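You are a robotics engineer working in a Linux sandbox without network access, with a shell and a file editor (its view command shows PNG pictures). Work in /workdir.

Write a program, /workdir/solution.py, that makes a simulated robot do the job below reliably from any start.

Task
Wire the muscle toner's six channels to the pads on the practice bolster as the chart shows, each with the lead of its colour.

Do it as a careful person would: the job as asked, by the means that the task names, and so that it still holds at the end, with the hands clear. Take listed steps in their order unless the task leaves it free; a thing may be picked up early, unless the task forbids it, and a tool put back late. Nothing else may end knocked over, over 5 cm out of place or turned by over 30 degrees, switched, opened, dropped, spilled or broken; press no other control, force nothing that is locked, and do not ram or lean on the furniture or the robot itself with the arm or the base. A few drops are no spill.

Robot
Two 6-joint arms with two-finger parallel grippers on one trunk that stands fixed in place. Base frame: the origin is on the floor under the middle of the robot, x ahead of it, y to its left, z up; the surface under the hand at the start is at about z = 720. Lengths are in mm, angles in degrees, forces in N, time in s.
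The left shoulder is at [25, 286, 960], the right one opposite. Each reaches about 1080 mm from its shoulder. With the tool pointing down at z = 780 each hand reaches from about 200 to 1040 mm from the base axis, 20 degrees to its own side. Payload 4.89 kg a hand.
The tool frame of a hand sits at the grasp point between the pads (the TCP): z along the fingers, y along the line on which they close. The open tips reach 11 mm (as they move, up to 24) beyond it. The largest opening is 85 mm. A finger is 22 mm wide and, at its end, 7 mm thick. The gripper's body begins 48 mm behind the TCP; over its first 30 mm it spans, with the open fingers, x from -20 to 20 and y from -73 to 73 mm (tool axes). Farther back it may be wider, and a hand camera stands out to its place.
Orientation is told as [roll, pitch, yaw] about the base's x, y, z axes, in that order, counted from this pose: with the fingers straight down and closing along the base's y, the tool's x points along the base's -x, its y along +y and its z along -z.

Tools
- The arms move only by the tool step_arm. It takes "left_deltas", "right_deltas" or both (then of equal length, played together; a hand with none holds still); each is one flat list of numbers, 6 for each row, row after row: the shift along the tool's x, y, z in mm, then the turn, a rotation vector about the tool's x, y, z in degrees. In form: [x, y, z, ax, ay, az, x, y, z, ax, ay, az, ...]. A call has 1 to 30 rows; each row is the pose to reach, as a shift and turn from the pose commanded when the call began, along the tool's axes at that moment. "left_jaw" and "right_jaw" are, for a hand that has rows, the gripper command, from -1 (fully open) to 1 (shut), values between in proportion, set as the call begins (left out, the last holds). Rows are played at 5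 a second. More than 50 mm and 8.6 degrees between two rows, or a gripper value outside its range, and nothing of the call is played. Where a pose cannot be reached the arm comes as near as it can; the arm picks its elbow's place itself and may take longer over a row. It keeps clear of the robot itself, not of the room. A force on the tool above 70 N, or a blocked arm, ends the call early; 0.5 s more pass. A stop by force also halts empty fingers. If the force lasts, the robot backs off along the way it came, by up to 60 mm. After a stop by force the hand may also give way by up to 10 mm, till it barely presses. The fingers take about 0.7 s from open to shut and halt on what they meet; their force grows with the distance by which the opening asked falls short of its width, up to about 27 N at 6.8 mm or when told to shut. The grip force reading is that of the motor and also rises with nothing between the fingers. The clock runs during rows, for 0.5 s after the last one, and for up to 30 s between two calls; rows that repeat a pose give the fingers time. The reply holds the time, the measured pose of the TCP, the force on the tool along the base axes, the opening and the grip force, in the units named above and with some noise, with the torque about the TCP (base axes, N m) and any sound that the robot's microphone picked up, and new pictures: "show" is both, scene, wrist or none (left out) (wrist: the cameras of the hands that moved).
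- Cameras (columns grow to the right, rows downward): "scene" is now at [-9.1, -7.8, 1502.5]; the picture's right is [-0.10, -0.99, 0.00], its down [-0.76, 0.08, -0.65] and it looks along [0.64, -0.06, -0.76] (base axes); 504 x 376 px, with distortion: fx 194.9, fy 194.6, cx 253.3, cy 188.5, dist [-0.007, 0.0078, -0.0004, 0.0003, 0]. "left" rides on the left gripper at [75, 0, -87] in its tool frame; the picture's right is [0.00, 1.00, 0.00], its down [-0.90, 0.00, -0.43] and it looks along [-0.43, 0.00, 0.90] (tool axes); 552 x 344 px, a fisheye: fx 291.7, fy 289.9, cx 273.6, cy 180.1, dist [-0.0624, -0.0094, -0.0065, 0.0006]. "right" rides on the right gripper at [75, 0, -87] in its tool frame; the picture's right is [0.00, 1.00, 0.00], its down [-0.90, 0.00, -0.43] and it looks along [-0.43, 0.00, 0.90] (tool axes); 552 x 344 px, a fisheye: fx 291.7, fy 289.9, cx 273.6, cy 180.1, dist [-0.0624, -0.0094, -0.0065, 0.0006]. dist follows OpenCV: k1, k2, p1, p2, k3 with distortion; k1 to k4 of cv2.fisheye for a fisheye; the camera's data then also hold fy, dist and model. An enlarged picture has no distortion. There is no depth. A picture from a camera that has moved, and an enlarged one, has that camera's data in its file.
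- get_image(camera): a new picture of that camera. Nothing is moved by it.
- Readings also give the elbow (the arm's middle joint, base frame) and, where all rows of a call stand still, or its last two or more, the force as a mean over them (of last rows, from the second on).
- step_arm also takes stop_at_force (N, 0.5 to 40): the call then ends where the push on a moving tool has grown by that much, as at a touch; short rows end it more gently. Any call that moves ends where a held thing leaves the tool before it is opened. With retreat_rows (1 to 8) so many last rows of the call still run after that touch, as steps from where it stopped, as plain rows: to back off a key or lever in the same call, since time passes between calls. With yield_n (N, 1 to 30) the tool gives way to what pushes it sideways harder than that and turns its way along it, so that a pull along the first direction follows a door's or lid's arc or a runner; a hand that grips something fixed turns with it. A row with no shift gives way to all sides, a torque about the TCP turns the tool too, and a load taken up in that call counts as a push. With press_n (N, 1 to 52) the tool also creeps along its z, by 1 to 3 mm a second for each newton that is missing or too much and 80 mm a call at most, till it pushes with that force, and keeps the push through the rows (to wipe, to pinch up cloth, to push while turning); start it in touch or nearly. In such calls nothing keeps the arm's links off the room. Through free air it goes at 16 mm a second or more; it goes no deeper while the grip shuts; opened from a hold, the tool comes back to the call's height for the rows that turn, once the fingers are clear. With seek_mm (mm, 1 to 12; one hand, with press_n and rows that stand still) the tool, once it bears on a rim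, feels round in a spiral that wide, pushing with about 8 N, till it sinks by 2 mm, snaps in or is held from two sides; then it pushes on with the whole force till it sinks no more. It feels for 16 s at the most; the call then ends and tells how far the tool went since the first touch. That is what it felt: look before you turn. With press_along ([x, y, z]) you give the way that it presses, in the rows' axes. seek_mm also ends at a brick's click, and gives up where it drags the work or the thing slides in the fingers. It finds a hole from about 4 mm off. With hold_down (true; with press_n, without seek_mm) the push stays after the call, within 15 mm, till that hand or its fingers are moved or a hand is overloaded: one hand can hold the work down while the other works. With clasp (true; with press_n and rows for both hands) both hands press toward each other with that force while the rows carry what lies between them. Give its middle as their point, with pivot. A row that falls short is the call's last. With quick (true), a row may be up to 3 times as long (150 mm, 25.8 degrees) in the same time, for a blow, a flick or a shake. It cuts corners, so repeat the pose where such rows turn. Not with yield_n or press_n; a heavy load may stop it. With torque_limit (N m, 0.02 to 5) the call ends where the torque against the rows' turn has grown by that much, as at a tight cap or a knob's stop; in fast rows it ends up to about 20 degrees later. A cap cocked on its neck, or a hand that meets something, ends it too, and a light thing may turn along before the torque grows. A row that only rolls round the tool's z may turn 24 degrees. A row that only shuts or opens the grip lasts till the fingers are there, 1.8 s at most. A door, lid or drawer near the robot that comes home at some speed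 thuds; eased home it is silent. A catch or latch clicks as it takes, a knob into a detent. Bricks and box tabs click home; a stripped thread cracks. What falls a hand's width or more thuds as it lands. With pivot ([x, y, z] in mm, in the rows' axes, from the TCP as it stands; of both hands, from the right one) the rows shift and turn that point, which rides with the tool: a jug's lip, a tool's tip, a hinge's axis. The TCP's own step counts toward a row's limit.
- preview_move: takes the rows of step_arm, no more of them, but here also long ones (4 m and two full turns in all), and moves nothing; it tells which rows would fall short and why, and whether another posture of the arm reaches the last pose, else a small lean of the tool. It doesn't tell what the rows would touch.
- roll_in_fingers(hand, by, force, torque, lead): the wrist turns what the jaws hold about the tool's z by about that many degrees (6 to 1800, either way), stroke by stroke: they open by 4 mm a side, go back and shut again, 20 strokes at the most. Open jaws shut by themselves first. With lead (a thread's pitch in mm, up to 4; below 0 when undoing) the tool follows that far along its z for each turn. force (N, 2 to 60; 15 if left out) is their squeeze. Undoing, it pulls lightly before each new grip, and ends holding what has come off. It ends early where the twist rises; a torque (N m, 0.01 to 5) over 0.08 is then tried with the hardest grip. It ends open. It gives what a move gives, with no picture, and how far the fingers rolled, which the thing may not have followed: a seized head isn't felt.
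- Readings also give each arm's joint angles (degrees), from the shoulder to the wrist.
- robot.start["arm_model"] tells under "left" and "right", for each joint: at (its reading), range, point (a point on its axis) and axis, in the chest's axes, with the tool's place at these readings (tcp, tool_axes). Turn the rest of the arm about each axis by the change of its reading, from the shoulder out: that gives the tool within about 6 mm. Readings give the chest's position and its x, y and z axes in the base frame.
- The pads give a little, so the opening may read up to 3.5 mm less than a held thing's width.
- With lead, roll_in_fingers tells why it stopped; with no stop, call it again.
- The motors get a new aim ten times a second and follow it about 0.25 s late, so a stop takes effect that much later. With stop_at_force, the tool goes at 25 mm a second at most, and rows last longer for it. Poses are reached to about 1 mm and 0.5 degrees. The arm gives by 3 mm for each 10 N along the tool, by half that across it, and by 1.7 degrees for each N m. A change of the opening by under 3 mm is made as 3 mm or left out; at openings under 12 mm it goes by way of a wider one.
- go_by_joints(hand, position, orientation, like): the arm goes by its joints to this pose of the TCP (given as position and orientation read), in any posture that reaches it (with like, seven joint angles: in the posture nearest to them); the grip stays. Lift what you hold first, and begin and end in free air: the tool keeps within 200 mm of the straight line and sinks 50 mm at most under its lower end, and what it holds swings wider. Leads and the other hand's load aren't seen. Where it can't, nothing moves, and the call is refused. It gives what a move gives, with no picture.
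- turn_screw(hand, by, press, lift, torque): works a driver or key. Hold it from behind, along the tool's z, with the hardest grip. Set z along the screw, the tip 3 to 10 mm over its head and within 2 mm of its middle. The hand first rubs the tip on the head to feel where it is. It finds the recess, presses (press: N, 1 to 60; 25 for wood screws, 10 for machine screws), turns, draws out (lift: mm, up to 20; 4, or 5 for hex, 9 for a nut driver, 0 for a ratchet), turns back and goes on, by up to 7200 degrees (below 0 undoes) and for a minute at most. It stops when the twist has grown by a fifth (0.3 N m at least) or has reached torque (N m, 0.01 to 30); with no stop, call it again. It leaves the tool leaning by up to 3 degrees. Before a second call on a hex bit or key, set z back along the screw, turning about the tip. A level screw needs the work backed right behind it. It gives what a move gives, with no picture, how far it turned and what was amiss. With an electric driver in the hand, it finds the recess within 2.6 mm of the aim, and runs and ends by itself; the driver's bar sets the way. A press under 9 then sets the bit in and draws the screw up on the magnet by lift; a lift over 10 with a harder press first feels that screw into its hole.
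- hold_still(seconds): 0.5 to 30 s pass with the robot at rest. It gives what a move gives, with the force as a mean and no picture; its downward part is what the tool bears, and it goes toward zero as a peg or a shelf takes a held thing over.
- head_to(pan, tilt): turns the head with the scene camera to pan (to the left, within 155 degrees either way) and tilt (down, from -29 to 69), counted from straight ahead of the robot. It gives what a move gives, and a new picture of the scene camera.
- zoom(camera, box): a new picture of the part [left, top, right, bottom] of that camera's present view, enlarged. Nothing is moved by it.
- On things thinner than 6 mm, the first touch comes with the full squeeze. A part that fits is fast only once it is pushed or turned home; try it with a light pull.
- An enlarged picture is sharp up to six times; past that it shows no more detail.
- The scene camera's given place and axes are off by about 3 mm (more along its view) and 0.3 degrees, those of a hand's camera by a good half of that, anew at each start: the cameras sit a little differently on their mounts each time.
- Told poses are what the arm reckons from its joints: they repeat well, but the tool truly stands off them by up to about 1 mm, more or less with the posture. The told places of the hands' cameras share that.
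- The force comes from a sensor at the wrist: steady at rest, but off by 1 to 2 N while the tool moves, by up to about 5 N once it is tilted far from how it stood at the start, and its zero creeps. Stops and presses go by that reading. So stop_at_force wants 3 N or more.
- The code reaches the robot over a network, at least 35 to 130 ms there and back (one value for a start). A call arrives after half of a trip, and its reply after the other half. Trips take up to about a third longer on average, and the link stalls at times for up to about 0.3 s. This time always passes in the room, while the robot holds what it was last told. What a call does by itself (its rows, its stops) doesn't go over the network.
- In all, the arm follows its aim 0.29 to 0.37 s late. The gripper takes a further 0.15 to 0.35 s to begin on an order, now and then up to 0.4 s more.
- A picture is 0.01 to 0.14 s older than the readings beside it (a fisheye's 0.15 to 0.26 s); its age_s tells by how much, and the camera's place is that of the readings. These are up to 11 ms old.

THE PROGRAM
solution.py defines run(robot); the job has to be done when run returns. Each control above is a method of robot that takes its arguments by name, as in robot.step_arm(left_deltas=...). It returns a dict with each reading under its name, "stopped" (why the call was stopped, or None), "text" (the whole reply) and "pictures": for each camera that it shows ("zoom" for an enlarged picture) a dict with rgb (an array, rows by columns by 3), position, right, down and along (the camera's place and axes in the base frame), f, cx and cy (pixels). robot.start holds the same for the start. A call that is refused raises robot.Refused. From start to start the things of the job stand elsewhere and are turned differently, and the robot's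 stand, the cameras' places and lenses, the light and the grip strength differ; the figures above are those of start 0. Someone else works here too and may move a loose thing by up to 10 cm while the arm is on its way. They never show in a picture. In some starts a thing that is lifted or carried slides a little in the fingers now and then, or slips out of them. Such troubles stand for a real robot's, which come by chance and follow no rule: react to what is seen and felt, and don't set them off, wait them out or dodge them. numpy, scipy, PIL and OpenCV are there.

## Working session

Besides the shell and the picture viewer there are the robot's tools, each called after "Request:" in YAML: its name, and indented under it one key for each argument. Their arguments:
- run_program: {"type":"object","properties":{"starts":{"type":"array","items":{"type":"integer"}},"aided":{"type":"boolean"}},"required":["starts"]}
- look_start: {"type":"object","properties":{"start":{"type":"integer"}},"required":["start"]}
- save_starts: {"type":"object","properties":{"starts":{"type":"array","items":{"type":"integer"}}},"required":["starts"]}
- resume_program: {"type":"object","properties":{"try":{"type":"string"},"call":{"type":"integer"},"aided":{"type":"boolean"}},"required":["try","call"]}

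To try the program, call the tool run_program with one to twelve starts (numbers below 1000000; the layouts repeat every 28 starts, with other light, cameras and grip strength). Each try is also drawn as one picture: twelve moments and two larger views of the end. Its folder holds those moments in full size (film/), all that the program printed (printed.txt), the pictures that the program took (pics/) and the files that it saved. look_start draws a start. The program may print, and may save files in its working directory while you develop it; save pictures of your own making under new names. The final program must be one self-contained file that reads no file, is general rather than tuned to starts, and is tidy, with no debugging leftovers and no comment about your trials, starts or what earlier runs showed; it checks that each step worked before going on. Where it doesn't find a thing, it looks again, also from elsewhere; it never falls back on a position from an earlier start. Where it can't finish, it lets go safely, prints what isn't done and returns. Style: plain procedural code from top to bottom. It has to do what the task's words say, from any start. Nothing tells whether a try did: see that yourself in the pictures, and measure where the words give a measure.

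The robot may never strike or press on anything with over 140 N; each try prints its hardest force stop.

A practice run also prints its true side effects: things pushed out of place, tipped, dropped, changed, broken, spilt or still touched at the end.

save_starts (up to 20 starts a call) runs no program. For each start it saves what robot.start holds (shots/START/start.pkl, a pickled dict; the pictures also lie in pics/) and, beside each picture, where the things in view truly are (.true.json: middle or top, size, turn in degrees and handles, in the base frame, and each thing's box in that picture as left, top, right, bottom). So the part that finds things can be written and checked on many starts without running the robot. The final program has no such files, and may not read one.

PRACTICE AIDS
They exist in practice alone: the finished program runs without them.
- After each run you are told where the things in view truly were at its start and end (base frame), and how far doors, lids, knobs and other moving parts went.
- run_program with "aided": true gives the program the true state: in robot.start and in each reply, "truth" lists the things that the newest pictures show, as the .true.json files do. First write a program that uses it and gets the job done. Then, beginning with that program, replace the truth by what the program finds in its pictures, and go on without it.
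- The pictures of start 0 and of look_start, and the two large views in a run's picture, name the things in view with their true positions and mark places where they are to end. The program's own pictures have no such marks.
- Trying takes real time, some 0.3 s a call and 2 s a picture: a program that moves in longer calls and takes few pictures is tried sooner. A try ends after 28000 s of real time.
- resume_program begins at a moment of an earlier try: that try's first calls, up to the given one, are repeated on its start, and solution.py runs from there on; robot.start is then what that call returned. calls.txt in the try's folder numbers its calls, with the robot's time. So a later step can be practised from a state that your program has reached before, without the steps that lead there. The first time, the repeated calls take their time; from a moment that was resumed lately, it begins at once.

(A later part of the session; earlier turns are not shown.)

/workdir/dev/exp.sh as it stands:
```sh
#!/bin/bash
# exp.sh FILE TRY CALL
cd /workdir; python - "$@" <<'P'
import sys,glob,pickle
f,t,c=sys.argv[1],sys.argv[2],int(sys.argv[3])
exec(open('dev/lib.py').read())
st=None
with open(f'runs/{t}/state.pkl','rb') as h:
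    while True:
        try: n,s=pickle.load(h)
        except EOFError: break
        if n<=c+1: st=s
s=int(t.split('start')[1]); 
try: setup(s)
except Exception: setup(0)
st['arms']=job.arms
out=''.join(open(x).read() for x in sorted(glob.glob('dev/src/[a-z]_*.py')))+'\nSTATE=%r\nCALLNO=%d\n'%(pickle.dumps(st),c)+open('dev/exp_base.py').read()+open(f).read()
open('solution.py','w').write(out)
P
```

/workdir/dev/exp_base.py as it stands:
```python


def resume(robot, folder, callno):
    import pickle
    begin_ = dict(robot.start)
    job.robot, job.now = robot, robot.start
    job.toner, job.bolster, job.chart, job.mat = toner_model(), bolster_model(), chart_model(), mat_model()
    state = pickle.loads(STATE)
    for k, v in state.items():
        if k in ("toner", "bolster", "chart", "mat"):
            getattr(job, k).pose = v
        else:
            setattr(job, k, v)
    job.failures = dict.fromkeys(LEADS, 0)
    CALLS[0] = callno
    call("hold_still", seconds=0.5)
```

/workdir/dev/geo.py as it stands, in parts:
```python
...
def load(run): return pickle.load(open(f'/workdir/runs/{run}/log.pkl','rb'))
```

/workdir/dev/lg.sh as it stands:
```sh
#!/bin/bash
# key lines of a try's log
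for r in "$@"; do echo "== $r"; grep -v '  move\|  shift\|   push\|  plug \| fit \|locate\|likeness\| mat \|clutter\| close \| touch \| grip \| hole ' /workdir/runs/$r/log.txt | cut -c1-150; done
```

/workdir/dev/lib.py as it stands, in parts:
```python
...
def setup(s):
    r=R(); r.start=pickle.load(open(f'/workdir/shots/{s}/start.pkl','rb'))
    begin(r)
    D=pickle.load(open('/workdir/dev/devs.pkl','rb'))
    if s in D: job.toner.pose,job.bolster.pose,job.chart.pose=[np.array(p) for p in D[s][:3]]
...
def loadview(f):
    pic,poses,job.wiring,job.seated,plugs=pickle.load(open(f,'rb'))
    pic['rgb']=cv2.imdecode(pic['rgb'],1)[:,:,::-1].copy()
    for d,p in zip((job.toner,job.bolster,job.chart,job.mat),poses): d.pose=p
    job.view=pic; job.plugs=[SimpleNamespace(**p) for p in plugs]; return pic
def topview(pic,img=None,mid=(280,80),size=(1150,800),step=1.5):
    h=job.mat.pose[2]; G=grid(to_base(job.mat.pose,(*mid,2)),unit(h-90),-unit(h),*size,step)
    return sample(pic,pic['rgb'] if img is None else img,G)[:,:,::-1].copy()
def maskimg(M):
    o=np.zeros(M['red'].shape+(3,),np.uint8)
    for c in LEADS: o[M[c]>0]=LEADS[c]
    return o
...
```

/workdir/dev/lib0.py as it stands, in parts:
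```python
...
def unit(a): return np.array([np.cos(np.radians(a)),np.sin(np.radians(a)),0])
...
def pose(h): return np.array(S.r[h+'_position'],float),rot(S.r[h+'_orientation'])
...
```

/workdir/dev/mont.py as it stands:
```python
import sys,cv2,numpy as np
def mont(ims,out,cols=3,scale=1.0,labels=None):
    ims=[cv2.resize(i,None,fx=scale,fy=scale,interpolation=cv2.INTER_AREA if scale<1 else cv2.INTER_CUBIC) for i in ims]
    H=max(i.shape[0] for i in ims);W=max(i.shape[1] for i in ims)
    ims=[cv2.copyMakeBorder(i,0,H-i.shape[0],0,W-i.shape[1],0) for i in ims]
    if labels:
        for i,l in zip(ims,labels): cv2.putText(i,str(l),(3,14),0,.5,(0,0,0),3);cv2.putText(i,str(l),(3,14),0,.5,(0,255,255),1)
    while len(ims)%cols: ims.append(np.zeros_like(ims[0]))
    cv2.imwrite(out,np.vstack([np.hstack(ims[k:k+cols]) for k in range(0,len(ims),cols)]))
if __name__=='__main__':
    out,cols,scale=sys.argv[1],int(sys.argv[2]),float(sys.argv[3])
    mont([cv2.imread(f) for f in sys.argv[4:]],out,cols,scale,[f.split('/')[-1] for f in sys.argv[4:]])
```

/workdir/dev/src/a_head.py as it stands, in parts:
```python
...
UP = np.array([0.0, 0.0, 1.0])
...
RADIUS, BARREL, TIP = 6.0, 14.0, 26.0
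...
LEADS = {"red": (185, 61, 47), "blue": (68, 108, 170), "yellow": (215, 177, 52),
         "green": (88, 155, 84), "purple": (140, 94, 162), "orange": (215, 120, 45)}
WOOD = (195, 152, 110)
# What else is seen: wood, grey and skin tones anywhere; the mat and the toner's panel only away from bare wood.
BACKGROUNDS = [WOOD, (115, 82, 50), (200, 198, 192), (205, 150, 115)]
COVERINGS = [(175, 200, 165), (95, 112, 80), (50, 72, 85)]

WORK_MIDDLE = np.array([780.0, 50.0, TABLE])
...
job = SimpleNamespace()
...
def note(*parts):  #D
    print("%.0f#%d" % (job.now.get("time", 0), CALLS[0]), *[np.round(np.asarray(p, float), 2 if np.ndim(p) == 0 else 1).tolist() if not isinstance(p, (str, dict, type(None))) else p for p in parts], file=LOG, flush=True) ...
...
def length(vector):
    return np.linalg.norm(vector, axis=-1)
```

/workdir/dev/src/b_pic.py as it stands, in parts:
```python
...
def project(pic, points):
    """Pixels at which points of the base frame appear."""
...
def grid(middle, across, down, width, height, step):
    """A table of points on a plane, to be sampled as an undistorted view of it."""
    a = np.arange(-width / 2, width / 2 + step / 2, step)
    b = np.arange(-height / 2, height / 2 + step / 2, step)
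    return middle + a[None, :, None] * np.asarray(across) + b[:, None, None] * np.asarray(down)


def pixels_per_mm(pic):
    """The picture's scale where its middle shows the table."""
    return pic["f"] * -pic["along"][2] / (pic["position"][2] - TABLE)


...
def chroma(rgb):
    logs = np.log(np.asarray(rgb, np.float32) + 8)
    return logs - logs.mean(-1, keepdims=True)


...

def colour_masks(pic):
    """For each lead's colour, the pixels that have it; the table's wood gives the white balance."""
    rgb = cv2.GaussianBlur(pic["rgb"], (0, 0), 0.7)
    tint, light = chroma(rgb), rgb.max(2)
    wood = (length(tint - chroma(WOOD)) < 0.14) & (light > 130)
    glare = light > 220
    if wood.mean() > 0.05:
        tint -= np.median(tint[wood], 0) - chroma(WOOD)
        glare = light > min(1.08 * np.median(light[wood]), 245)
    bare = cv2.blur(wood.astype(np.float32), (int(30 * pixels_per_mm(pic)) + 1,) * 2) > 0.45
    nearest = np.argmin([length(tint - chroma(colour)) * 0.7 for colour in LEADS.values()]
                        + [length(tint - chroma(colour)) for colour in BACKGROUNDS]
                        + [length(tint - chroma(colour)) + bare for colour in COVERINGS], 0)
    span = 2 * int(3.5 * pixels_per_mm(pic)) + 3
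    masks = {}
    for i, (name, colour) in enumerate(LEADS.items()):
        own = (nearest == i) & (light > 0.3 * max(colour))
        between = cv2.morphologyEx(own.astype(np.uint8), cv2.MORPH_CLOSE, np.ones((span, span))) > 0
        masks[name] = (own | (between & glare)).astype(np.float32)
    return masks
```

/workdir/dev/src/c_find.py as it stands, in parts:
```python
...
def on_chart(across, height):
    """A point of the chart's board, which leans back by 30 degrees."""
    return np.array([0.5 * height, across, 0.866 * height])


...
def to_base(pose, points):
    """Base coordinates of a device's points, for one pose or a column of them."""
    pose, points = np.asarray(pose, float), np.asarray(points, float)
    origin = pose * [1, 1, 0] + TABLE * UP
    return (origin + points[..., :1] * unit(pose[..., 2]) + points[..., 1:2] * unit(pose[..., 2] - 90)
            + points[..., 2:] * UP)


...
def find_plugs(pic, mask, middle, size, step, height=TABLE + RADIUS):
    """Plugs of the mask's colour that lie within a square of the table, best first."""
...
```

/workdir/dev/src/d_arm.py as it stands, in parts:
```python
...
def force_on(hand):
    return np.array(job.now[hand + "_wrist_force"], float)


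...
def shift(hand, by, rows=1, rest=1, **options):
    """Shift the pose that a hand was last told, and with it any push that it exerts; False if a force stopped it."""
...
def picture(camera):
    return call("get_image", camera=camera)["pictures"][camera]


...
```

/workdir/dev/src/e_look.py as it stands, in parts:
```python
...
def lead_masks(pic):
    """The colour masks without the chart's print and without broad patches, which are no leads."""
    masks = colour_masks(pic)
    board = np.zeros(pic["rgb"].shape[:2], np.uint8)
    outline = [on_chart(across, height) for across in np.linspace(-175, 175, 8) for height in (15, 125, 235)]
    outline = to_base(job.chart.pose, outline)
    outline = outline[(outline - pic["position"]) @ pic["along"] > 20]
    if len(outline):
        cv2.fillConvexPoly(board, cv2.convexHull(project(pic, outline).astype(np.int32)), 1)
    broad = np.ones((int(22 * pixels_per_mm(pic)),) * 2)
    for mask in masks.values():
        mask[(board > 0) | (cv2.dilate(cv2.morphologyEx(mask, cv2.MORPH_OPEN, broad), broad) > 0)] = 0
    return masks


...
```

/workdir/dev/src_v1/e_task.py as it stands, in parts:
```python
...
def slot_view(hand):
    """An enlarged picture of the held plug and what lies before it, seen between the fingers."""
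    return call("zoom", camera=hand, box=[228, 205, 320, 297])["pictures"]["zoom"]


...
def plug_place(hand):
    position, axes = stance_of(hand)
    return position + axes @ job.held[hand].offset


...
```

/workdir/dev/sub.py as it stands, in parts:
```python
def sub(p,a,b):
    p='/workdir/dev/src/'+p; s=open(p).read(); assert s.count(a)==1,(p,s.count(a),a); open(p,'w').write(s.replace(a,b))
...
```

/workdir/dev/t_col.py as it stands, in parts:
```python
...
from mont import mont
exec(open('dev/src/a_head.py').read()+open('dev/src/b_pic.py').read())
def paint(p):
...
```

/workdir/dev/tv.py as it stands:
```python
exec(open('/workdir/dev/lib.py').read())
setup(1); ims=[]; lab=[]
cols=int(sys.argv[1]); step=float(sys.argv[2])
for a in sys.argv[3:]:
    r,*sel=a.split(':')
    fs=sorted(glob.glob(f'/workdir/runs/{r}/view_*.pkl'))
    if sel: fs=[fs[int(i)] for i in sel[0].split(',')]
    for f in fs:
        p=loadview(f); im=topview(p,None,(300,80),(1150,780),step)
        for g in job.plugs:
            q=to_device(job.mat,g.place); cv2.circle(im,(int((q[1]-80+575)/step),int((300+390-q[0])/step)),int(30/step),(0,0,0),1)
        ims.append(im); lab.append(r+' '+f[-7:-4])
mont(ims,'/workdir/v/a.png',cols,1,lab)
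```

```bash
cd /workdir; grep '  plug ' runs/023_start8/log.txt | awk -F'#' '{split($2,a," "); if (a[1]==91) print}' | cut -c1-150; cat > dev/x.py <<'E'
exec(open('/workdir/dev/lib.py').read())
setup(8); ims=[]
p=loadview('/workdir/runs/023_start8/view_091.pkl'); ims.append(topview(p,None,(400,440),(320,560),0.6))
ims.append(topview(p,maskimg(lead_masks(p)),(400,440),(320,560),0.6))
a=np.hstack(ims); ims=[]
for n in (137,188,576):
    p=loadview('/workdir/runs/023_start8/view_%03d.pkl'%n); ims.append(topview(p,None,(80,130),(900,330),1.06))
b=np.vstack(ims); h=max(a.shape[0],b.shape[0]); pad=lambda x:np.pad(x,((0,h-x.shape[0]),(0,0),(0,0)))
cv2.imwrite('/workdir/v/a.png',np.hstack([pad(a),pad(b)]))
E
python dev/x.py
```

```text
180#91   plug red [138.0, 291.0] 132.0 score 0.87 clutter 0.0 pieces 3.0 take [1.0, 1.0] cost 2.37
180#91   plug red [68.0, 276.0] 140.0 score 0.87 clutter 0.0 pieces 3.0 take [1.0, 1.0] cost 1.67
180#91   plug blue [151.0, 357.0] 140.0 score 0.85 clutter 0.0 pieces 2.0 take [1.0, 1.0] cost 1.56
180#91   plug blue [207.0, 383.0] 140.0 score 0.79 clutter 0.26 pieces 2.0 take [1.0, 1.0] cost 10.13
180#91   plug green [104.0, 400.0] 136.0 score 0.89 clutter 0.0 pieces 3.0 take [1.0, 1.0] cost 2.1
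180#91   plug green [47.0, 383.0] 136.0 score 0.88 clutter 0.0 pieces 3.0 take [1.0, 1.0] cost 1.4
180#91   plug purple [106.0, 220.0] 124.0 score 0.85 clutter 0.0 pieces 5.0 take [1.0, 1.0] cost 4.25
180#91   plug purple [188.0, 249.0] 100.0 score 0.65 clutter 0.46 pieces 7.0 take [1.0, 1.0] cost 19.68
180#91   plug orange [144.0, 324.0] 132.0 score 0.86 clutter 0.0 pieces 5.0 take [1.0, 1.0] cost 4.45
180#91   plug orange [194.0, 343.0] 140.0 score 0.84 clutter 0.18 pieces 5.0 take [1.0, 1.0] cost 10.49
```

View /workdir/v/a.png

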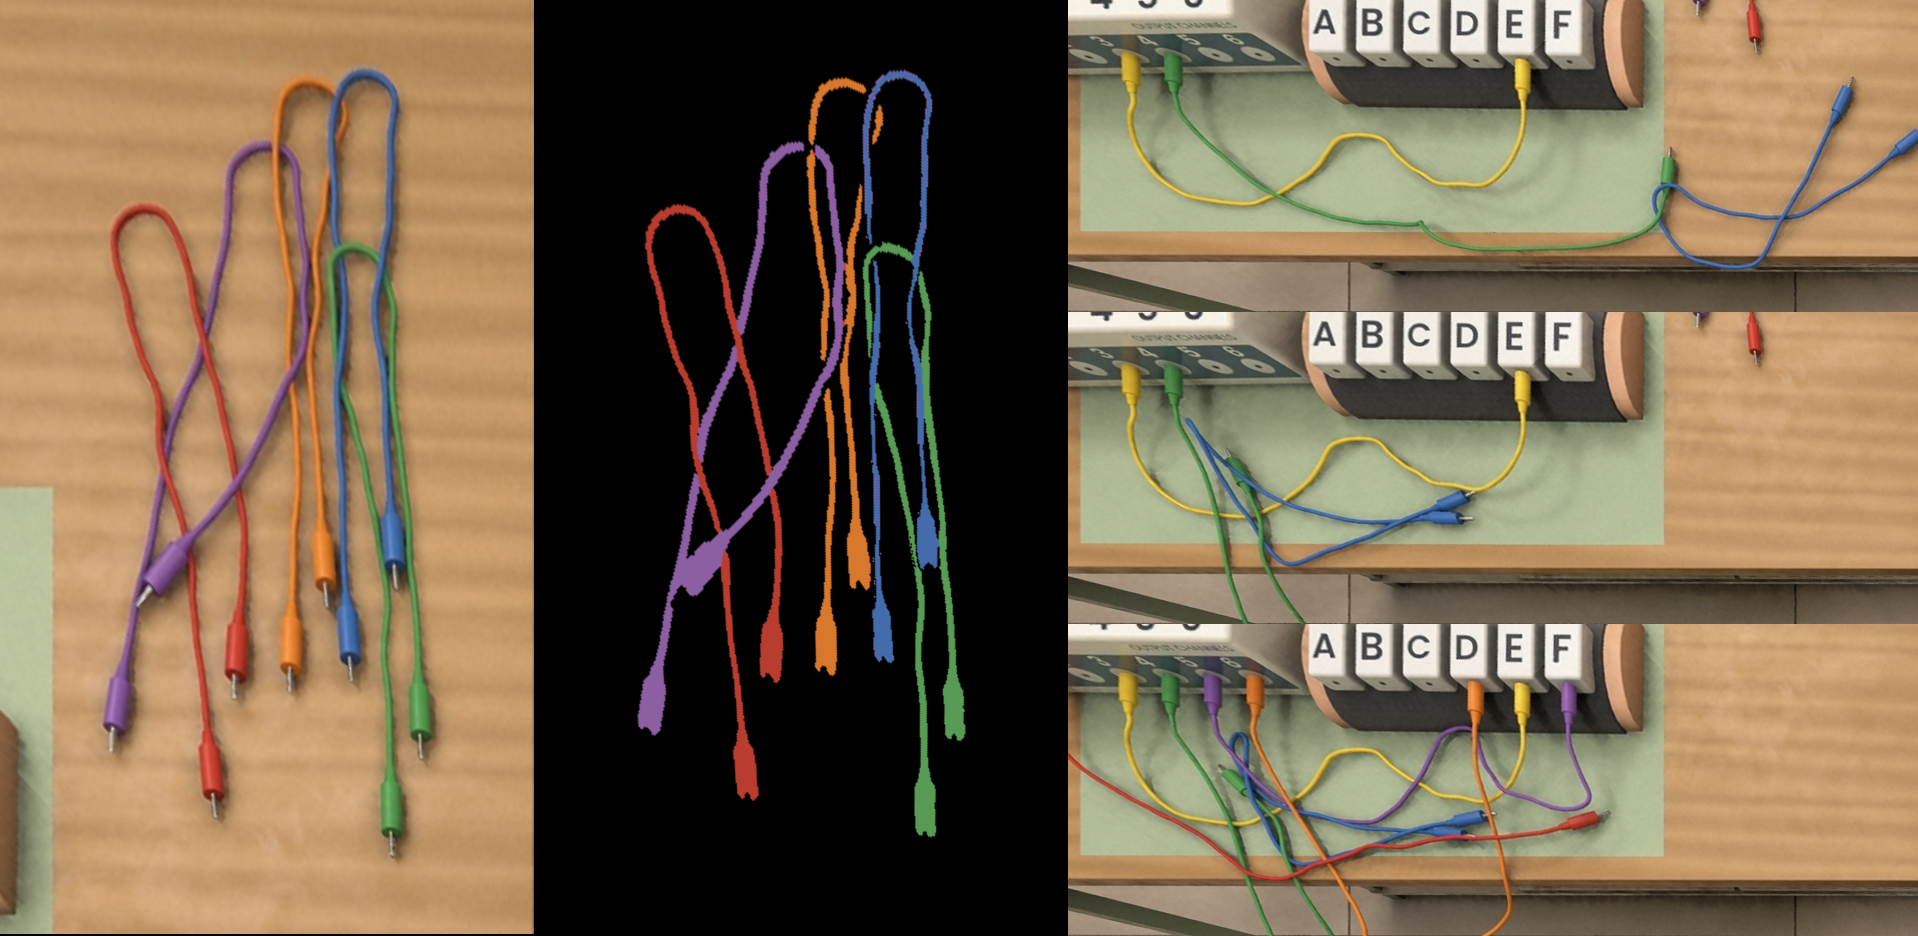

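```bash
cd /workdir; dev/lg.sh 023_start3 | tail -32; grep -n 'close blue' runs/023_start3/log.txt | tail -12; python dev/tv.py 5 3.1 023_start3:0,1,2,3,4,5,6,7,8,9,10,11,12,13,14
```

```text
588#309 lay red spot [-80.9, 254.5, 0.0]
619#318 refit toner [939.6, 231.4, -46.6] by [-7.0, -7.8, -0.0] score 0.42 0.42
642#328 START red toner depth 7.56 u -0.75 z 0.74 snap 0.0 the left tool went since the first touch: [3.4, -4.0, 0.8] | stopped in row 2 (left hand): 
647#332 HOME toner -107.5 1.0 10/24.1 15/23.8 15/21.2 11/19.0
680#353 PICK left red along -5.0 raised 0.3 width 12.0 offset [-4.8, -0.0, 18.9]
686#358 refit bolster [706.9, 8.6, -46.6] by [-4.5, -1.8, -0.0] score 0.49 0.49
708#369 START red bolster depth 6.44 u -0.16 z 0.47 snap 0.0 the left tool went since the first touch: [3.7, -3.6, 0.8] | stopped in row 2 (left hand)
712#373 HOME bolster -23.0 1.0 7/24.7 15/24.0 20/23.3 16/19.4
745#394 PICK right blue along -5.0 raised 0.4 width 12.5 offset [-4.4, -0.0, 19.0]
779#417 PICK left blue along -5.0 raised 0.2 width 12.5 offset [-5.4, -0.0, 19.5]
780#418 lay blue spot [-79.1, 296.5, 0.0]
810#427 refit toner [940.3, 232.1, -46.9] by [-6.8, -6.8, -0.2] score 0.38 0.38
842#439 START blue toner depth 7.56 u 0.51 z 0.63 snap 0.0 the left tool went since the first touch: [4.2, -5.0, 1.2] | stopped in row 2 (left hand): 
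846#442 HOME toner -64.5 1.0 11/22.9 16/22.8 25/18.9
870#457 TROUBLE blue the blue plug is not where it was
886#469 TROUBLE blue the blue plug is not where it was
902#481 TROUBLE blue the blue plug is not where it was
917#493 TROUBLE blue the blue plug is not where it was
931#505 TROUBLE blue the blue plug is not where it was
947#517 TROUBLE blue the blue plug is not where it was
963#529 TROUBLE blue the blue plug is not where it was
995#548 PICK right yellow along -5.0 raised 0.5 width 12.5 offset [-5.3, -0.0, 18.9]
1036#572 PICK left yellow along -5.0 raised 0.1 width 12.0 offset [-5.3, 0.0, 19.2]
1038#573 lay yellow spot [-79.6, 338.5, 0.0]
1067#582 refit toner [941.6, 232.4, -47.2] by [-6.5, -6.2, -0.1] score 0.38 0.38
1101#592 START yellow toner depth 8.78 u 0.28 z 0.57 snap 0.0 the left tool went since the first touch: [2.6, -3.5, 1.0] | stopped in row 2 (left hand
1105#595 HOME toner -21.5 1.0 8/22.9 16/22.7 21/19.7
1139#617 PICK left yellow along -5.0 raised 0.3 width 12.0 offset [-5.3, 0.0, 18.8]
1145#622 refit bolster [707.0, 8.7, -46.7] by [-4.2, -1.8, -0.1] score 0.49 0.49
1173#633 START yellow bolster depth 6.73 u -0.81 z 0.35 snap 0.0 the left tool went since the first touch: [3.4, -3.7, 0.6] | stopped in row 2 (left h
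1177#637 HOME bolster 69.0 1.0 8/24.0 14/23.7 15/20.8 16/19.0
1200#652 TROUBLE blue the blue plug is not where it was
485:736#388 close blue [617.1, -440.6, 168.0, 9.0] [563.2, -410.5, 164.0, 8.8]
511:770#411 close blue [500.2, -295.6, -180.0, 8.8] [570.2, -441.2, 172.0, 8.0]
563:870#457 close blue
575:886#469 close blue
587:902#481 close blue
599:917#493 close blue
611:931#505 close blue
623:947#517 close blue
635:963#529 close blue
767:1200#652 close blue
```

View /workdir/v/a.png

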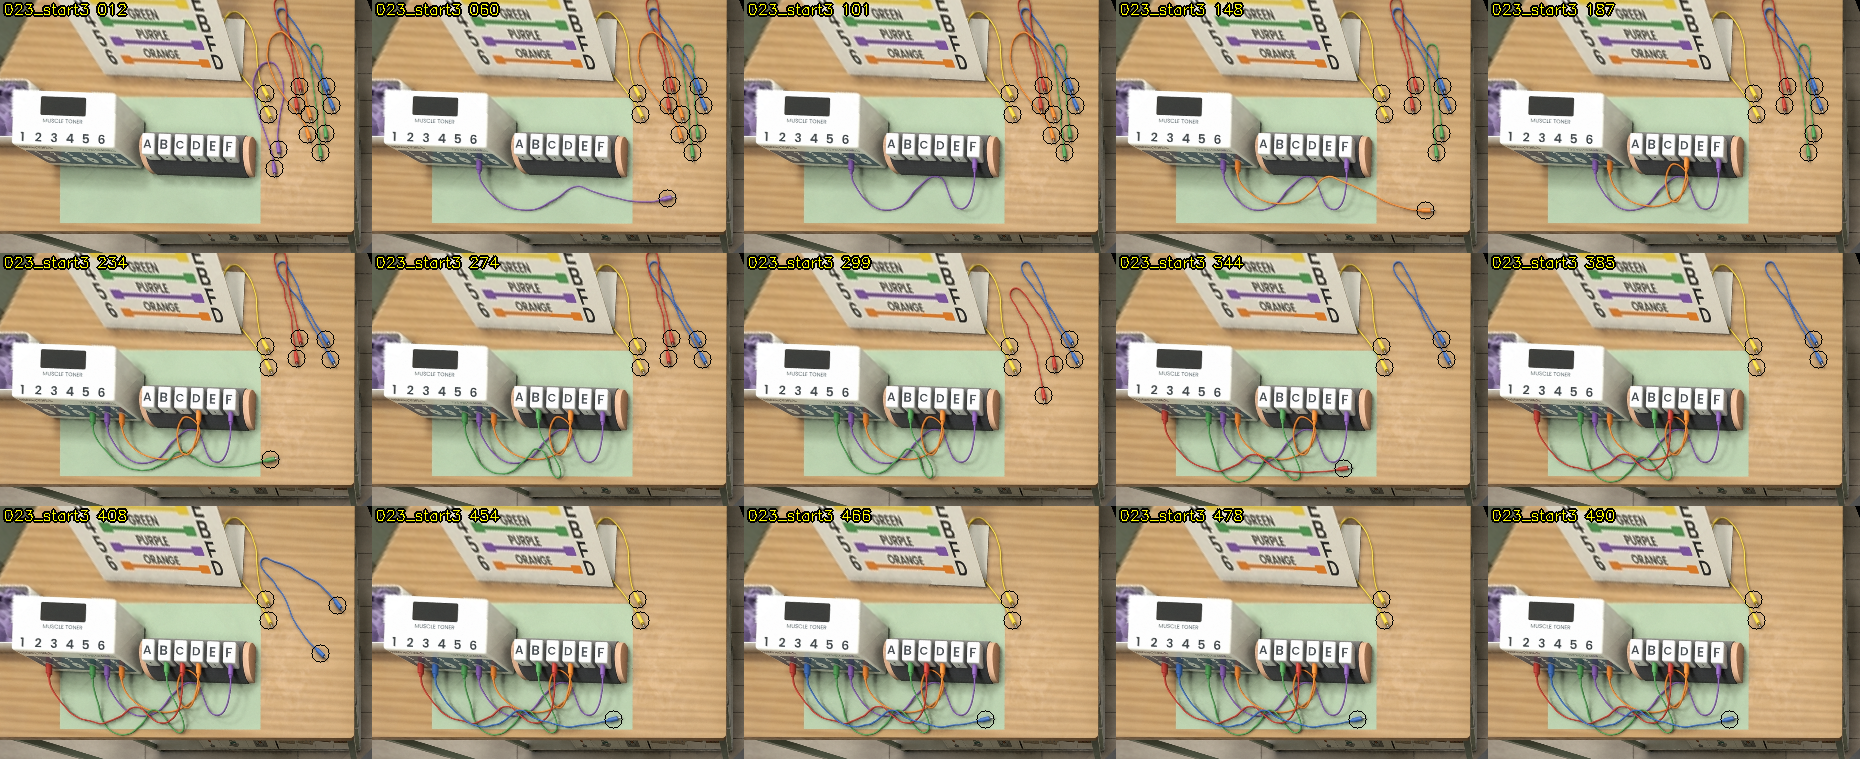

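```bash
cd /workdir; sed -n 452,462p runs/023_start3/calls.txt | cut -c1-160; cat > dev/e1.py <<'E'
def run(robot):
    resume(robot, "", CALLNO)
    import pickle
    pickle.dump(picture("left"), open("p.pkl", "wb"))
E
dev/exp.sh dev/e1.py 023_start3 457; ls runs/023_start3 | head -30
```

```text
452 859.5 s zoom
453 859.5 s zoom
454 859.6 s zoom
455 868.9 s step_arm
456 870.4 s step_arm
457 870.5 s get_image
458 870.8 s get_image
459 872.3 s step_arm
460 875.2 s step_arm
461 875.2 s get_image
462 875.3 s zoom
calls.txt
film.png
log.txt
printed.txt
solution.py
state.pkl
view_012.pkl
view_060.pkl
view_101.pkl
view_148.pkl
view_187.pkl
view_234.pkl
view_274.pkl
view_299.pkl
view_344.pkl
view_385.pkl
view_408.pkl
view_454.pkl
view_466.pkl
view_478.pkl
view_490.pkl
view_502.pkl
view_514.pkl
view_526.pkl
view_538.pkl
view_563.pkl
view_608.pkl
view_649.pkl
```

Request:
resume_program:
  try: "023_start3"
  call: 456

```text
start 3: the program ran to its end; ended at 872 s after 2 calls; force stops 0; side effects: none; picture: runs/024_start3/film.png
truly, at the start (base frame, mm): red toner lead middle [802.0, -453.0, 723.0]; red toner plug middle [642.0, -334.0, 726.0], turned 52.0 degrees; red toner plug middle [678.0, -383.0, 726.0], turned 58.0 degrees; blue toner lead middle [755.0, -476.0, 724.0]; blue toner plug middle [565.0, -411.0, 726.0], turned 69.0 degrees; blue toner plug middle [618.0, -441.0, 727.0], turned 65.0 degrees; yellow toner lead middle [866.0, -331.0, 724.0]; yellow toner plug middle [683.0, -255.0, 726.0], turned 72.0 degrees; yellow toner plug middle [734.0, -293.0, 726.0], turned 72.0 degrees; green toner lead middle [634.0, -417.0, 722.0]; green toner plug middle [486.0, -282.0, 726.0], turned 51.0 degrees; green toner plug middle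 [517.0, -336.0, 726.0], turned 51.0 degrees; purple toner lead middle [702.0, -275.0, 723.0]; purple toner plug middle [551.0, -147.0, 726.0], turned 53.0 degrees; purple toner plug middle [586.0, -200.0, 726.0], turned 53.0 degrees; orange toner lead middle [727.0, -384.0, 724.0]
truly, at the end (base frame, mm): red toner lead middle [791.0, 251.0, 737.0]; red toner plug middle [715.0, 34.0, 776.0], turned -137.0 degrees; blue toner lead middle [741.0, 228.0, 733.0]; blue toner plug middle [981.0, 287.0, 756.0], turned -137.0 degrees; blue toner plug middle [526.0, 18.0, 726.0], turned 149.0 degrees; yellow toner lead middle [865.0, -330.0, 724.0]; yellow toner plug middle [682.0, -255.0, 726.0], turned 73.0 degrees; yellow toner plug middle [734.0, -293.0, 726.0], turned 73.0 degrees; green toner lead middle [742.0, 222.0, 735.0]; green toner plug middle [749.0, 65.0, 776.0], turned -136.0 degrees; purple toner lead middle [697.0, 116.0, 734.0]; purple toner plug middle [615.0, -60.0, 776.0], turned -137.0 degrees; orange toner lead middle [709.0, 112.0, 740.0]; orange toner plug middle [682.0, 3.0, 776.0], turned -137.0 degrees; practice bolster middle [735.0, -20.0, 754.0], turned -137.0 degrees
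```

```bash
cd /workdir; ls runs/024_start3; cat > dev/x.py <<'E'
exec(open('/workdir/dev/lib.py').read())
setup(3); loadview('/workdir/runs/023_start3/view_454.pkl')
p=pickle.load(open('/workdir/runs/024_start3/p.pkl','rb'))
M=lead_masks(p); M0=colour_masks(p)
cv2.imwrite('/workdir/v/a.png',np.hstack([p['rgb'][:,:,::-1],maskimg(M0)[:,:,::-1],maskimg(M)[:,:,::-1]]))
print([(q.place,q.heading,q.score) for q in find_plugs(p,M['blue'],np.array([526,18,726.]),300,0.7)])
x,y=project(p,np.array([[526,18,730.]]))[0].astype(int); print(x,y); print(p['rgb'][y-8:y+9:2,x-8:x+9:4].tolist()); print(np.median(p['rgb'][100:150,100:200].reshape(-1,3),0))
E
python dev/x.py
```

```text
calls.txt
film
film.png
log.txt
p.pkl
pics
printed.txt
solution.py
state.pkl
[(array([527.1,  19.8, 726. ]), np.float64(-120.0), np.float32(0.508717))]
270 163
[[[36, 59, 93], [52, 76, 115], [60, 86, 129], [57, 85, 129], [62, 78, 99]], [[38, 60, 94], [50, 74, 113], [59, 85, 127], [55, 84, 128], [62, 78, 97]], [[38, 60, 93], [49, 71, 110], [58, 84, 126], [54, 82, 127], [62, 78, 97]], [[38, 59, 91], [50, 73, 111], [57, 83, 125], [54, 83, 127], [64, 79, 98]], [[38, 59, 91], [48, 70, 107], [57, 83, 124], [55, 84, 127], [67, 82, 98]], [[37, 58, 90], [47, 69, 106], [55, 80, 121], [53, 82, 125], [70, 84, 98]], [[37, 58, 89], [46, 69, 105], [54, 80, 121], [53, 82, 126], [70, 83, 96]], [[39, 58, 89], [46, 68, 104], [54, 80, 120], [52, 82, 125], [72, 84, 96]], [[37, 57, 87], [46, 68, 103], [51, 77, 118], [51, 80, 122], [71, 85, 96]]]
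[48. 42. 35.]
```

View /workdir/v/a.png

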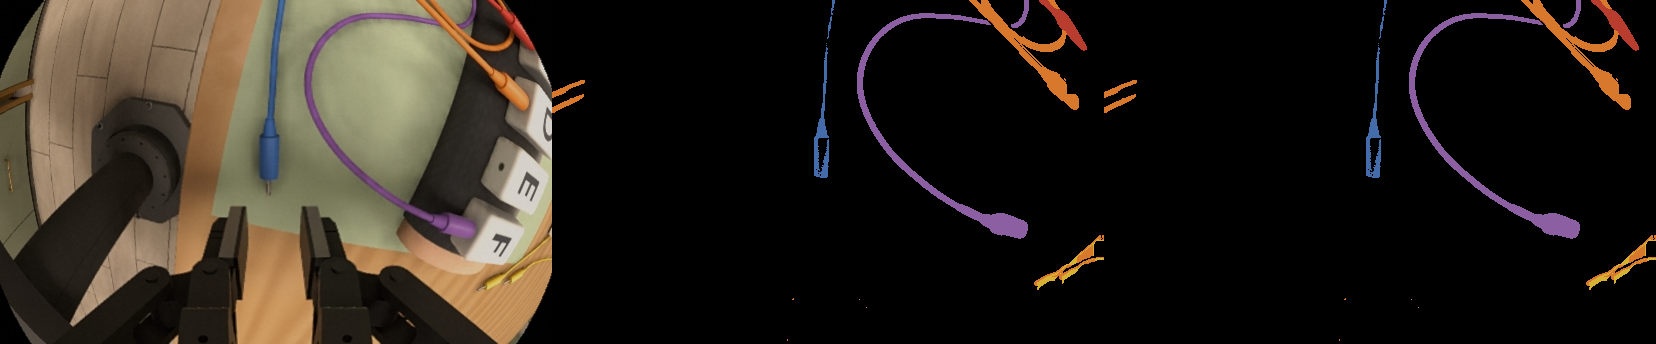

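```bash
cd /workdir; cat > dev/x.py <<'E'
exec(open('/workdir/dev/lib.py').read())
setup(3); loadview('/workdir/runs/023_start3/view_454.pkl')
pic=pickle.load(open('/workdir/runs/024_start3/p.pkl','rb'))
rgb = cv2.GaussianBlur(pic["rgb"], (0, 0), 0.7)
tint, light = chroma(rgb), rgb.max(2)
wood = (length(tint - chroma(WOOD)) < 0.14) & (light > 130)
print(wood.mean(), np.median(tint[wood],0)-chroma(WOOD), np.median(light[wood]))
tint -= np.median(tint[wood], 0) - chroma(WOOD)
for x in range(260,282,2):
    t=tint[160,x]; print(x,rgb[160,x],t.round(2),[round(float(length(t-chroma(c))),2) for c in [LEADS['blue']]+COVERINGS], colour_masks(pic)['blue'][160,x])
print(pixels_per_mm(pic))
E
python dev/x.py
```

```text
0.1872946157735086 [-0.06210566 -0.00013494  0.06022215] 163.0
260 [43 58 78] [-0.2 -0.   0.2] [0.32, 0.35, 0.44, 0.09] 0.0
262 [39 60 92] [-0.31 -0.01  0.32] [0.15, 0.51, 0.59, 0.14] 1.0
264 [ 45  68 102] [-0.3  -0.    0.31] [0.17, 0.49, 0.57, 0.12] 1.0
266 [ 49  73 111] [-0.3  -0.01  0.31] [0.17, 0.49, 0.58, 0.13] 1.0
268 [ 55  79 119] [-0.28 -0.02  0.3 ] [0.19, 0.47, 0.56, 0.12] 0.0
270 [ 58  84 126] [-0.28 -0.01  0.3 ] [0.19, 0.48, 0.57, 0.12] 0.0
272 [ 58  86 129] [-0.3  -0.01  0.31] [0.17, 0.49, 0.58, 0.12] 1.0
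274 [ 54  83 127] [-0.33 -0.    0.33] [0.14, 0.52, 0.61, 0.15] 1.0
276 [ 52  78 118] [-0.31 -0.01  0.31] [0.16, 0.5, 0.58, 0.13] 1.0
278 [65 80 98] [-0.12  0.    0.13] [0.42, 0.25, 0.35, 0.17] 0.0
280 [89 93 78] [ 0.09  0.07 -0.15] [0.78, 0.14, 0.12, 0.51] 0.0
1.4766393277310923
```

```bash
cd /workdir; python - <<'E'
exec(open('dev/sub.py').read())
sub('a_head.py','''# What else is seen: wood, grey and skin tones anywhere; the mat and the toner's panel only away from bare wood.
BACKGROUNDS = [WOOD, (115, 82, 50), (200, 198, 192), (205, 150, 115)]
COVERINGS = [(175, 200, 165), (95, 112, 80), (50, 72, 85)]
''','''# What else is seen: wood, grey and skin tones anywhere, the mat away from bare wood, the panel on the toner.
BACKGROUNDS = [WOOD, (115, 82, 50), (200, 198, 192), (205, 150, 115)]
MAT_TONES = [(175, 200, 165), (95, 112, 80)]
PANEL = (50, 72, 85)
''')
sub('b_pic.py','''def colour_masks(pic):''','''def outline(pic, points):
    """The pixels within the outline of some points."""
    inside = np.zeros(pic["rgb"].shape[:2], np.uint8)
    points = points[(points - pic["position"]) @ pic["along"] > 20]
    if len(points):
        cv2.fillConvexPoly(inside, cv2.convexHull(project(pic, points).astype(np.int32)), 1)
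    return inside > 0


def colour_masks(pic):''')
sub('b_pic.py','''    nearest = np.argmin(''','''    panel = outline(pic, to_base(job.toner.pose, grid(np.array([0, 0, 36]), (0, 1, 0), UP, 300, 90, 15).reshape(-1, 3)))
    nearest = np.argmin(''')
sub('b_pic.py','''+ bare for colour in COVERINGS], 0)''','''+ bare for colour in MAT_TONES]
                        + [length(tint - chroma(PANEL)) + ~panel], 0)''')
sub('e_look.py','''    board = np.zeros(pic["rgb"].shape[:2], np.uint8)
    outline = [on_chart(across, height) for across in np.linspace(-175, 175, 8) for height in (15, 125, 235)]
    outline = to_base(job.chart.pose, outline)
    outline = outline[(outline - pic["position"]) @ pic["along"] > 20]
    if len(outline):
        cv2.fillConvexPoly(board, cv2.convexHull(project(pic, outline).astype(np.int32)), 1)
''','''    printed = [on_chart(across, height) for across in np.linspace(-175, 175, 8) for height in (15, 125, 235)]
    board = outline(pic, to_base(job.chart.pose, printed))
''')
sub('e_look.py','mask[(board > 0) |','mask[board |')
E
cat > dev/x.py <<'E'
exec(open('/workdir/dev/lib.py').read())
setup(3); loadview('/workdir/runs/023_start3/view_454.pkl')
p=pickle.load(open('/workdir/runs/024_start3/p.pkl','rb'))
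M=lead_masks(p)
print([(q.place,q.heading,q.score) for q in find_plugs(p,M['blue'],np.array([526,18,726.]),300,0.7)])
E
python dev/x.py
grep -h 'START\|HOME' runs/023_*/log.txt | cut -c1-125 | awk '/START/{s=$3" "$4" d "$6" u "$8" z "$10" went "$21$22$23} /HOME/{print s, "|", $4, $5,$6,$7,$8,$9,$10,$11}'; sed -n 415,419p runs/023_start1/calls.txt; sed -n 263,267p runs/023_start8/calls.txt;  grep '^5[0-9][0-9]#26[0-9]' runs/023_start8/log.txt | cut -c1-170
```

```text
[(array([526.4,  20.5, 726. ]), np.float64(-120.0), np.float32(0.9074516))]
blue toner d 11.29 u 0.1 z -0.03 went [4.1,-3.3,0.5] | -64.5 1.0      
blue bolster d 8.87 u -0.51 z -0.7 went [3.7,-3.5,0.3] | -115.0 1.0 10/22.5 11/20.8 11/18.4   
yellow toner d 11.03 u 0.3 z 0.07 went [3.9,-4.0,0.4] | -21.5 1.0      
yellow bolster d 8.91 u -0.34 z -0.9 went [4.0,-4.0,0.4] | 69.0 1.0 10/23.2 14/22.5 11/19.1   
green toner d 7.43 u -0.11 z 0.32 went [3.8,-3.4,0.6] | 21.5 1.0 7/24.3 11/22.2 11/19.5   
green bolster d 7.62 u -0.48 z 0.2 went [3.7,-3.9,0.9] | -69.0 1.0 10/23.4 14/22.5 15/20.3 16/17.9  
purple toner d 6.7 u -0.51 z 0.6 went [4.1,-3.6,1.0] | 64.5 1.0 7/23.0 15/22.7 22/22.1 23/20.6 30/19.5 36/18.4
purple bolster d 7.27 u -0.32 z -0.42 went [5.4,-5.4,0.2] | 115.0 1.0 11/22.1 14/21.7 20/20.5 16/16.6  
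red toner d 6.52 u -0.01 z 0.29 went [4.1,-3.9,1.3] | -107.5 1.0 8/24.4 14/23.6 21/22.8 18/18.9 25/17.0 
red bolster d 4.45 u -0.7 z 2.34 went [3.6,-2.7,2.8] | -23.0 0.0 8/27.2 17/27.0 23/26.8 29/26.5 32/24.3 32/22.1
red bolster d 7.49 u -0.27 z 0.29 went [4.2,-4.2,1.2] | -23.0 1.0 10/23.7 15/23.3 20/22.3 13/17.9  
orange toner d 5.11 u -1.24 z 2.28 went [11.1,-1.1,-0.8] | 107.5 0.0 10/24.5 16/24.3 21/22.2 29/21.6 36/21.2 42/20.9
orange toner d 5.91 u -0.25 z 0.5 went [5.3,-1.4,1.0] | 107.5 1.0 6/25.7 15/24.6 20/23.6 14/19.8  
orange bolster d 4.83 u -0.17 z 0.34 went [4.5,-4.0,1.1] | 23.0 1.0 10/23.7 15/23.2 19/22.5 17/19.3 20/17.6 
purple toner d 6.82 u -0.04 z -0.19 went [3.9,-3.7,0.2] | 64.5 1.0 7/23.4 15/23.1 15/20.6 20/18.9  
purple bolster d 7.11 u -0.25 z 0.24 went [3.5,-3.8,0.7] | 115.0 1.0 9/22.7 15/22.1 19/21.5 16/17.3  
orange toner d 6.45 u 0.53 z 0.58 went [3.4,-4.2,1.0] | 107.5 1.0 10/24.8 16/24.3 21/23.5 20/19.5  
orange bolster d 8.48 u -0.36 z -0.27 went [3.8,-4.0,0.4] | 23.0 1.0 8/23.7 11/21.4 12/19.5   
green toner d 6.66 u 0.47 z -0.03 went [4.0,-3.9,0.5] | 21.5 1.0 6/24.3 14/24.0 18/23.1 22/19.5  
green bolster d 8.07 u -0.64 z -0.22 went [4.6,-4.4,0.5] | -69.0 1.0 10/24.4 9/22.0 11/20.1   
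red toner d 7.56 u -0.75 z 0.74 went [3.4,-4.0,0.8] | -107.5 1.0 10/24.1 15/23.8 15/21.2 11/19.0  
red bolster d 6.44 u -0.16 z 0.47 went [3.7,-3.6,0.8] | -23.0 1.0 7/24.7 15/24.0 20/23.3 16/19.4  
blue toner d 7.56 u 0.51 z 0.63 went [4.2,-5.0,1.2] | -64.5 1.0 11/22.9 16/22.8 25/18.9   
yellow toner d 8.78 u 0.28 z 0.57 went [2.6,-3.5,1.0] | -21.5 1.0 8/22.9 16/22.7 21/19.7   
yellow bolster d 6.73 u -0.81 z 0.35 went [3.4,-3.7,0.6] | 69.0 1.0 8/24.0 14/23.7 15/20.8 16/19.0  
green toner d 7.82 u 0.09 z -0.77 went [4.6,-4.0,1.2] | 21.5 1.0 8/23.4 14/22.7 14/20.6 22/19.6  
green bolster d 8.14 u -0.29 z -0.66 went [4.5,-4.3,0.6] | -69.0 1.0 10/22.2 14/20.8 19/20.8 17/17.4  
red toner d 8.09 u -0.88 z -0.88 went [3.9,-3.2,0.4] | -107.5 1.0 8/23.3 14/22.6 15/20.4 16/18.0  
red bolster d 7.8 u -0.56 z -0.66 went [4.1,-4.0,0.9] | -23.0 1.0 10/24.1 14/23.6 16/21.5 15/18.7  
orange toner d 8.37 u -0.58 z -0.9 went [4.5,-3.7,0.4] | 107.5 1.0 9/24.0 12/22.5 13/20.6 14/18.9  
orange bolster d 9.25 u -0.21 z -0.44 went [4.7,-4.6,0.7] | 23.0 1.0 11/22.4 15/22.3 13/19.2   
blue toner d 10.96 u -0.64 z -3.2 went [8.6,-6.4,-3.0] | -64.5 1.0 8/21.4 9/19.1    
blue bolster d 6.18 u -0.29 z -0.47 went [1.6,-1.4,-0.1] | -115.0 1.0 11/24.5 16/24.4 23/24.1 25/22.3 20/18.4 18/15.7
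purple toner d 8.18 u -0.53 z -0.52 went [4.5,-3.9,0.3] | 64.5 1.0 9/22.8 9/20.3 10/18.4   
purple bolster d 8.57 u 0.08 z -1.36 went [3.4,-4.3,0.3] | 115.0 1.0 8/21.7 14/21.2 19/20.4 16/16.1  
yellow toner d 8.06 u 0.48 z -1.0 went [4.2,-3.9,0.2] | -21.5 1.0 8/22.1 14/22.0 19/21.2 24/18.9 25/15.9 
yellow bolster d 8.66 u -1.01 z -0.95 went [3.1,-3.0,-0.1] | 69.0 1.0 9/22.3 16/22.1 12/18.2   
yellow toner d 7.98 u 0.08 z 0.14 went [4.0,-4.1,0.6] | -21.5 1.0 10/21.6 10/19.2 12/17.2   
yellow bolster d 11.69 u -0.59 z -0.76 went [3.5,-4.6,0.1] | 69.0 1.0      
green toner d 7.67 u 0.35 z 0.32 went [2.9,-4.1,0.3] | 21.5 1.0 10/21.8 14/21.6 20/20.6 17/17.4  
red toner d 7.92 u -1.55 z -1.43 went [4.4,-3.1,-2.2] | -107.5 0.0 8/22.0 17/21.8 22/21.4 27/20.5 28/18.7 24/15.3
purple toner d 7.92 u -0.79 z 0.81 went [4.5,-3.9,0.5] | 64.5 1.0 9/20.2 13/19.4 16/16.9   
purple bolster d 9.01 u -0.47 z -0.13 went [4.0,-4.1,0.2] | 115.0 1.0 13/13.7 18/13.5 14/9.7   
orange toner d 9.71 u -0.74 z 0.73 went [3.3,-2.6,0.3] | 107.5 1.0 11/18.3 16/18.2 22/16.4   
orange bolster d 7.56 u -1.4 z 0.13 went [4.2,-3.6,0.7] | 23.0 1.0 11/20.3 15/19.9 22/18.9 16/15.1  
red toner d 8.57 u -0.84 z 0.39 went [3.8,-3.6,0.6] | -107.5 1.0 8/20.2 11/17.9 8/15.8   
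415 793.4 s zoom
416 794.7 s step_arm
417 804.0 s step_arm
418 805.1 s step_arm
419 806.3 s step_arm
263 524.4 s zoom
264 526.0 s step_arm
265 537.9 s step_arm
266 539.1 s step_arm
267 540.3 s step_arm
522#260   move left [977.0, 414.0, 799.0] off [1.1, 0.5, -1.9] [15.0, -0.0, -44.0] F [-0.6, 0.8, -1.4] w 12.0 j7 -50.0 
524#261   move left [979.0, 412.0, 774.0] off [0.3, -0.2, -0.4] [15.0, 0.0, -44.0] F [-0.4, 0.7, -1.5] w 12.0 j7 -49.9 
524#263 grip front -1.2 aside 0.75 wide 12.6 offset [-4.0, 0.8, 18.8]
524#263 hole 0.6 -0.6 contrast 0.79
526#264   shift left [2.7, -4.9, 0.2] at [981.5, 407.4, 774.1] F [-0.5, 1.3, -1.5] w 12.0 
538#265   shift left [0.0, 0.0, 0.0] at [992.1, 399.6, 772.5] F [0.4, 2.0, -1.7] w 12.0 the left tool went since the first touch: [4.4, -3.1, -2.2] | stopped in row 2 (le
538#265 START red toner depth 7.92 u -1.55 z -1.43 snap 0.0 the left tool went since the first touch: [4.4, -3.1, -2.2] | stopped in row 2 (left hand): it sank and bears 
539#266   shift left [1.8, -1.7, 0.0] at [992.2, 399.6, 772.6] F [-7.5, 4.1, -0.5] w 12.0 
540#267   shift left [1.8, -1.7, 0.0] at [992.4, 399.5, 772.7] F [-15.1, 8.5, 0.6] w 12.0 
542#268   shift left [1.8, -1.7, 0.0] at [992.6, 399.2, 772.8] F [-18.9, 11.9, 1.7] w 12.0 
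543#269   shift left [1.8, -1.7, 0.0] at [993.4, 398.7, 772.2] F [-23.7, 13.9, 2.4] w 12.0 
```

```bash
cd /workdir; cat > dev/e1.py <<'E'
def run(robot):
    resume(robot, "", CALLNO)
    colour = job.held["left"].colour
    device = job.bolster if (colour, "toner") in job.seated else job.toner
    inward, side = unit(device.pose[2]), unit(device.pose[2] - 90)
    U, Z, D = {417: (-0.7, 2.34, 4.45), 265: (-1.55, -1.43, 7.92)}[CALLNO]
    hole = plug_place("left") + TIP * inward - D * inward - U * side - Z * UP
    def state():
        tip = plug_place("left") + TIP * inward - hole
        F = force_on("left")
        note("S", tip @ inward, tip @ side, tip[2], "F", F @ inward, F @ side, F[2], "M", np.array(job.now["left_moment"]) @ side * 10, job.now["left_moment"][2] * 10, job.snapped)
        return tip
    tip = state()
    slot_view(device)
    picture("right")
    for _ in range(2):
        shift("left", -(tip - (tip @ inward) * inward))
        tip = state()
    slot_view(device)
    for _ in range(8):
        shift("left", 2.5 * inward)
        state()
        if job.snapped:
            break
    slot_view(device)
E
dev/exp.sh dev/e1.py 023_start1 417
```

```text
(no output)
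```

Request:
resume_program:
  try: "023_start1"
  call: 417

```text
start 1: the program ran to its end; ended at 817 s after 18 calls; force stops 0; side effects: bolster is still touched; toner red lead b is still touched; picture: runs/025_start1/film.png
truly, at the start (base frame, mm): red toner lead middle [706.0, -300.0, 723.0]; red toner plug middle [561.0, -153.0, 726.0], turned 47.0 degrees; red toner plug middle [602.0, -216.0, 726.0], turned 40.0 degrees; blue toner lead middle [563.0, -345.0, 723.0]; blue toner plug middle [501.0, -157.0, 726.0], turned 20.0 degrees; blue toner plug middle [502.0, -221.0, 726.0], turned 20.0 degrees; yellow toner lead middle [783.0, -280.0, 722.0]; yellow toner plug middle [642.0, -138.0, 726.0], turned 46.0 degrees; yellow toner plug middle [669.0, -194.0, 726.0], turned 47.0 degrees; green toner lead middle [719.0, -449.0, 722.0]; green toner plug middle [554.0, -334.0, 726.0], turned 58.0 degrees; green toner plug middle [594.0, -384.0, 726.0], turned 58.0 degrees; purple toner lead middle [753.0, -306.0, 728.0]; purple toner plug middle [613.0, -161.0, 726.0], turned 43.0 degrees; purple toner plug middle [646.0, -215.0, 726.0], turned 44.0 degrees; orange toner lead middle [807.0, -384.0, 727.0]
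truly, at the end (base frame, mm): red toner lead middle [750.0, 315.0, 746.0]; red toner plug middle [986.0, 401.0, 756.0], turned 48.0 degrees; red toner plug middle [702.0, 119.0, 775.0], turned -131.0 degrees; blue toner lead middle [795.0, 302.0, 746.0]; blue toner plug middle [958.0, 368.0, 756.0], turned -132.0 degrees; blue toner plug middle [767.0, 183.0, 775.0], turned -135.0 degrees; yellow toner lead middle [713.0, 257.0, 734.0]; yellow toner plug middle [929.0, 336.0, 756.0], turned -132.0 degrees; yellow toner plug middle [636.0, 54.0, 775.0], turned -135.0 degrees; green toner lead middle [723.0, 276.0, 741.0]; green toner plug middle [901.0, 303.0, 756.0], turned -132.0 degrees; green toner plug middle [735.0, 151.0, 775.0], turned -134.0 degrees; purple toner lead middle [630.0, 237.0, 734.0]; purple toner plug middle [871.0, 272.0, 756.0], turned -132.0 degrees; purple toner plug middle [604.0, 21.0, 775.0], turned -134.0 degrees; orange toner lead middle [695.0, -157.0, 723.0]
```

```bash
cd /workdir; dev/exp.sh dev/e1.py 023_start8 265
```

```text
(no output)
```

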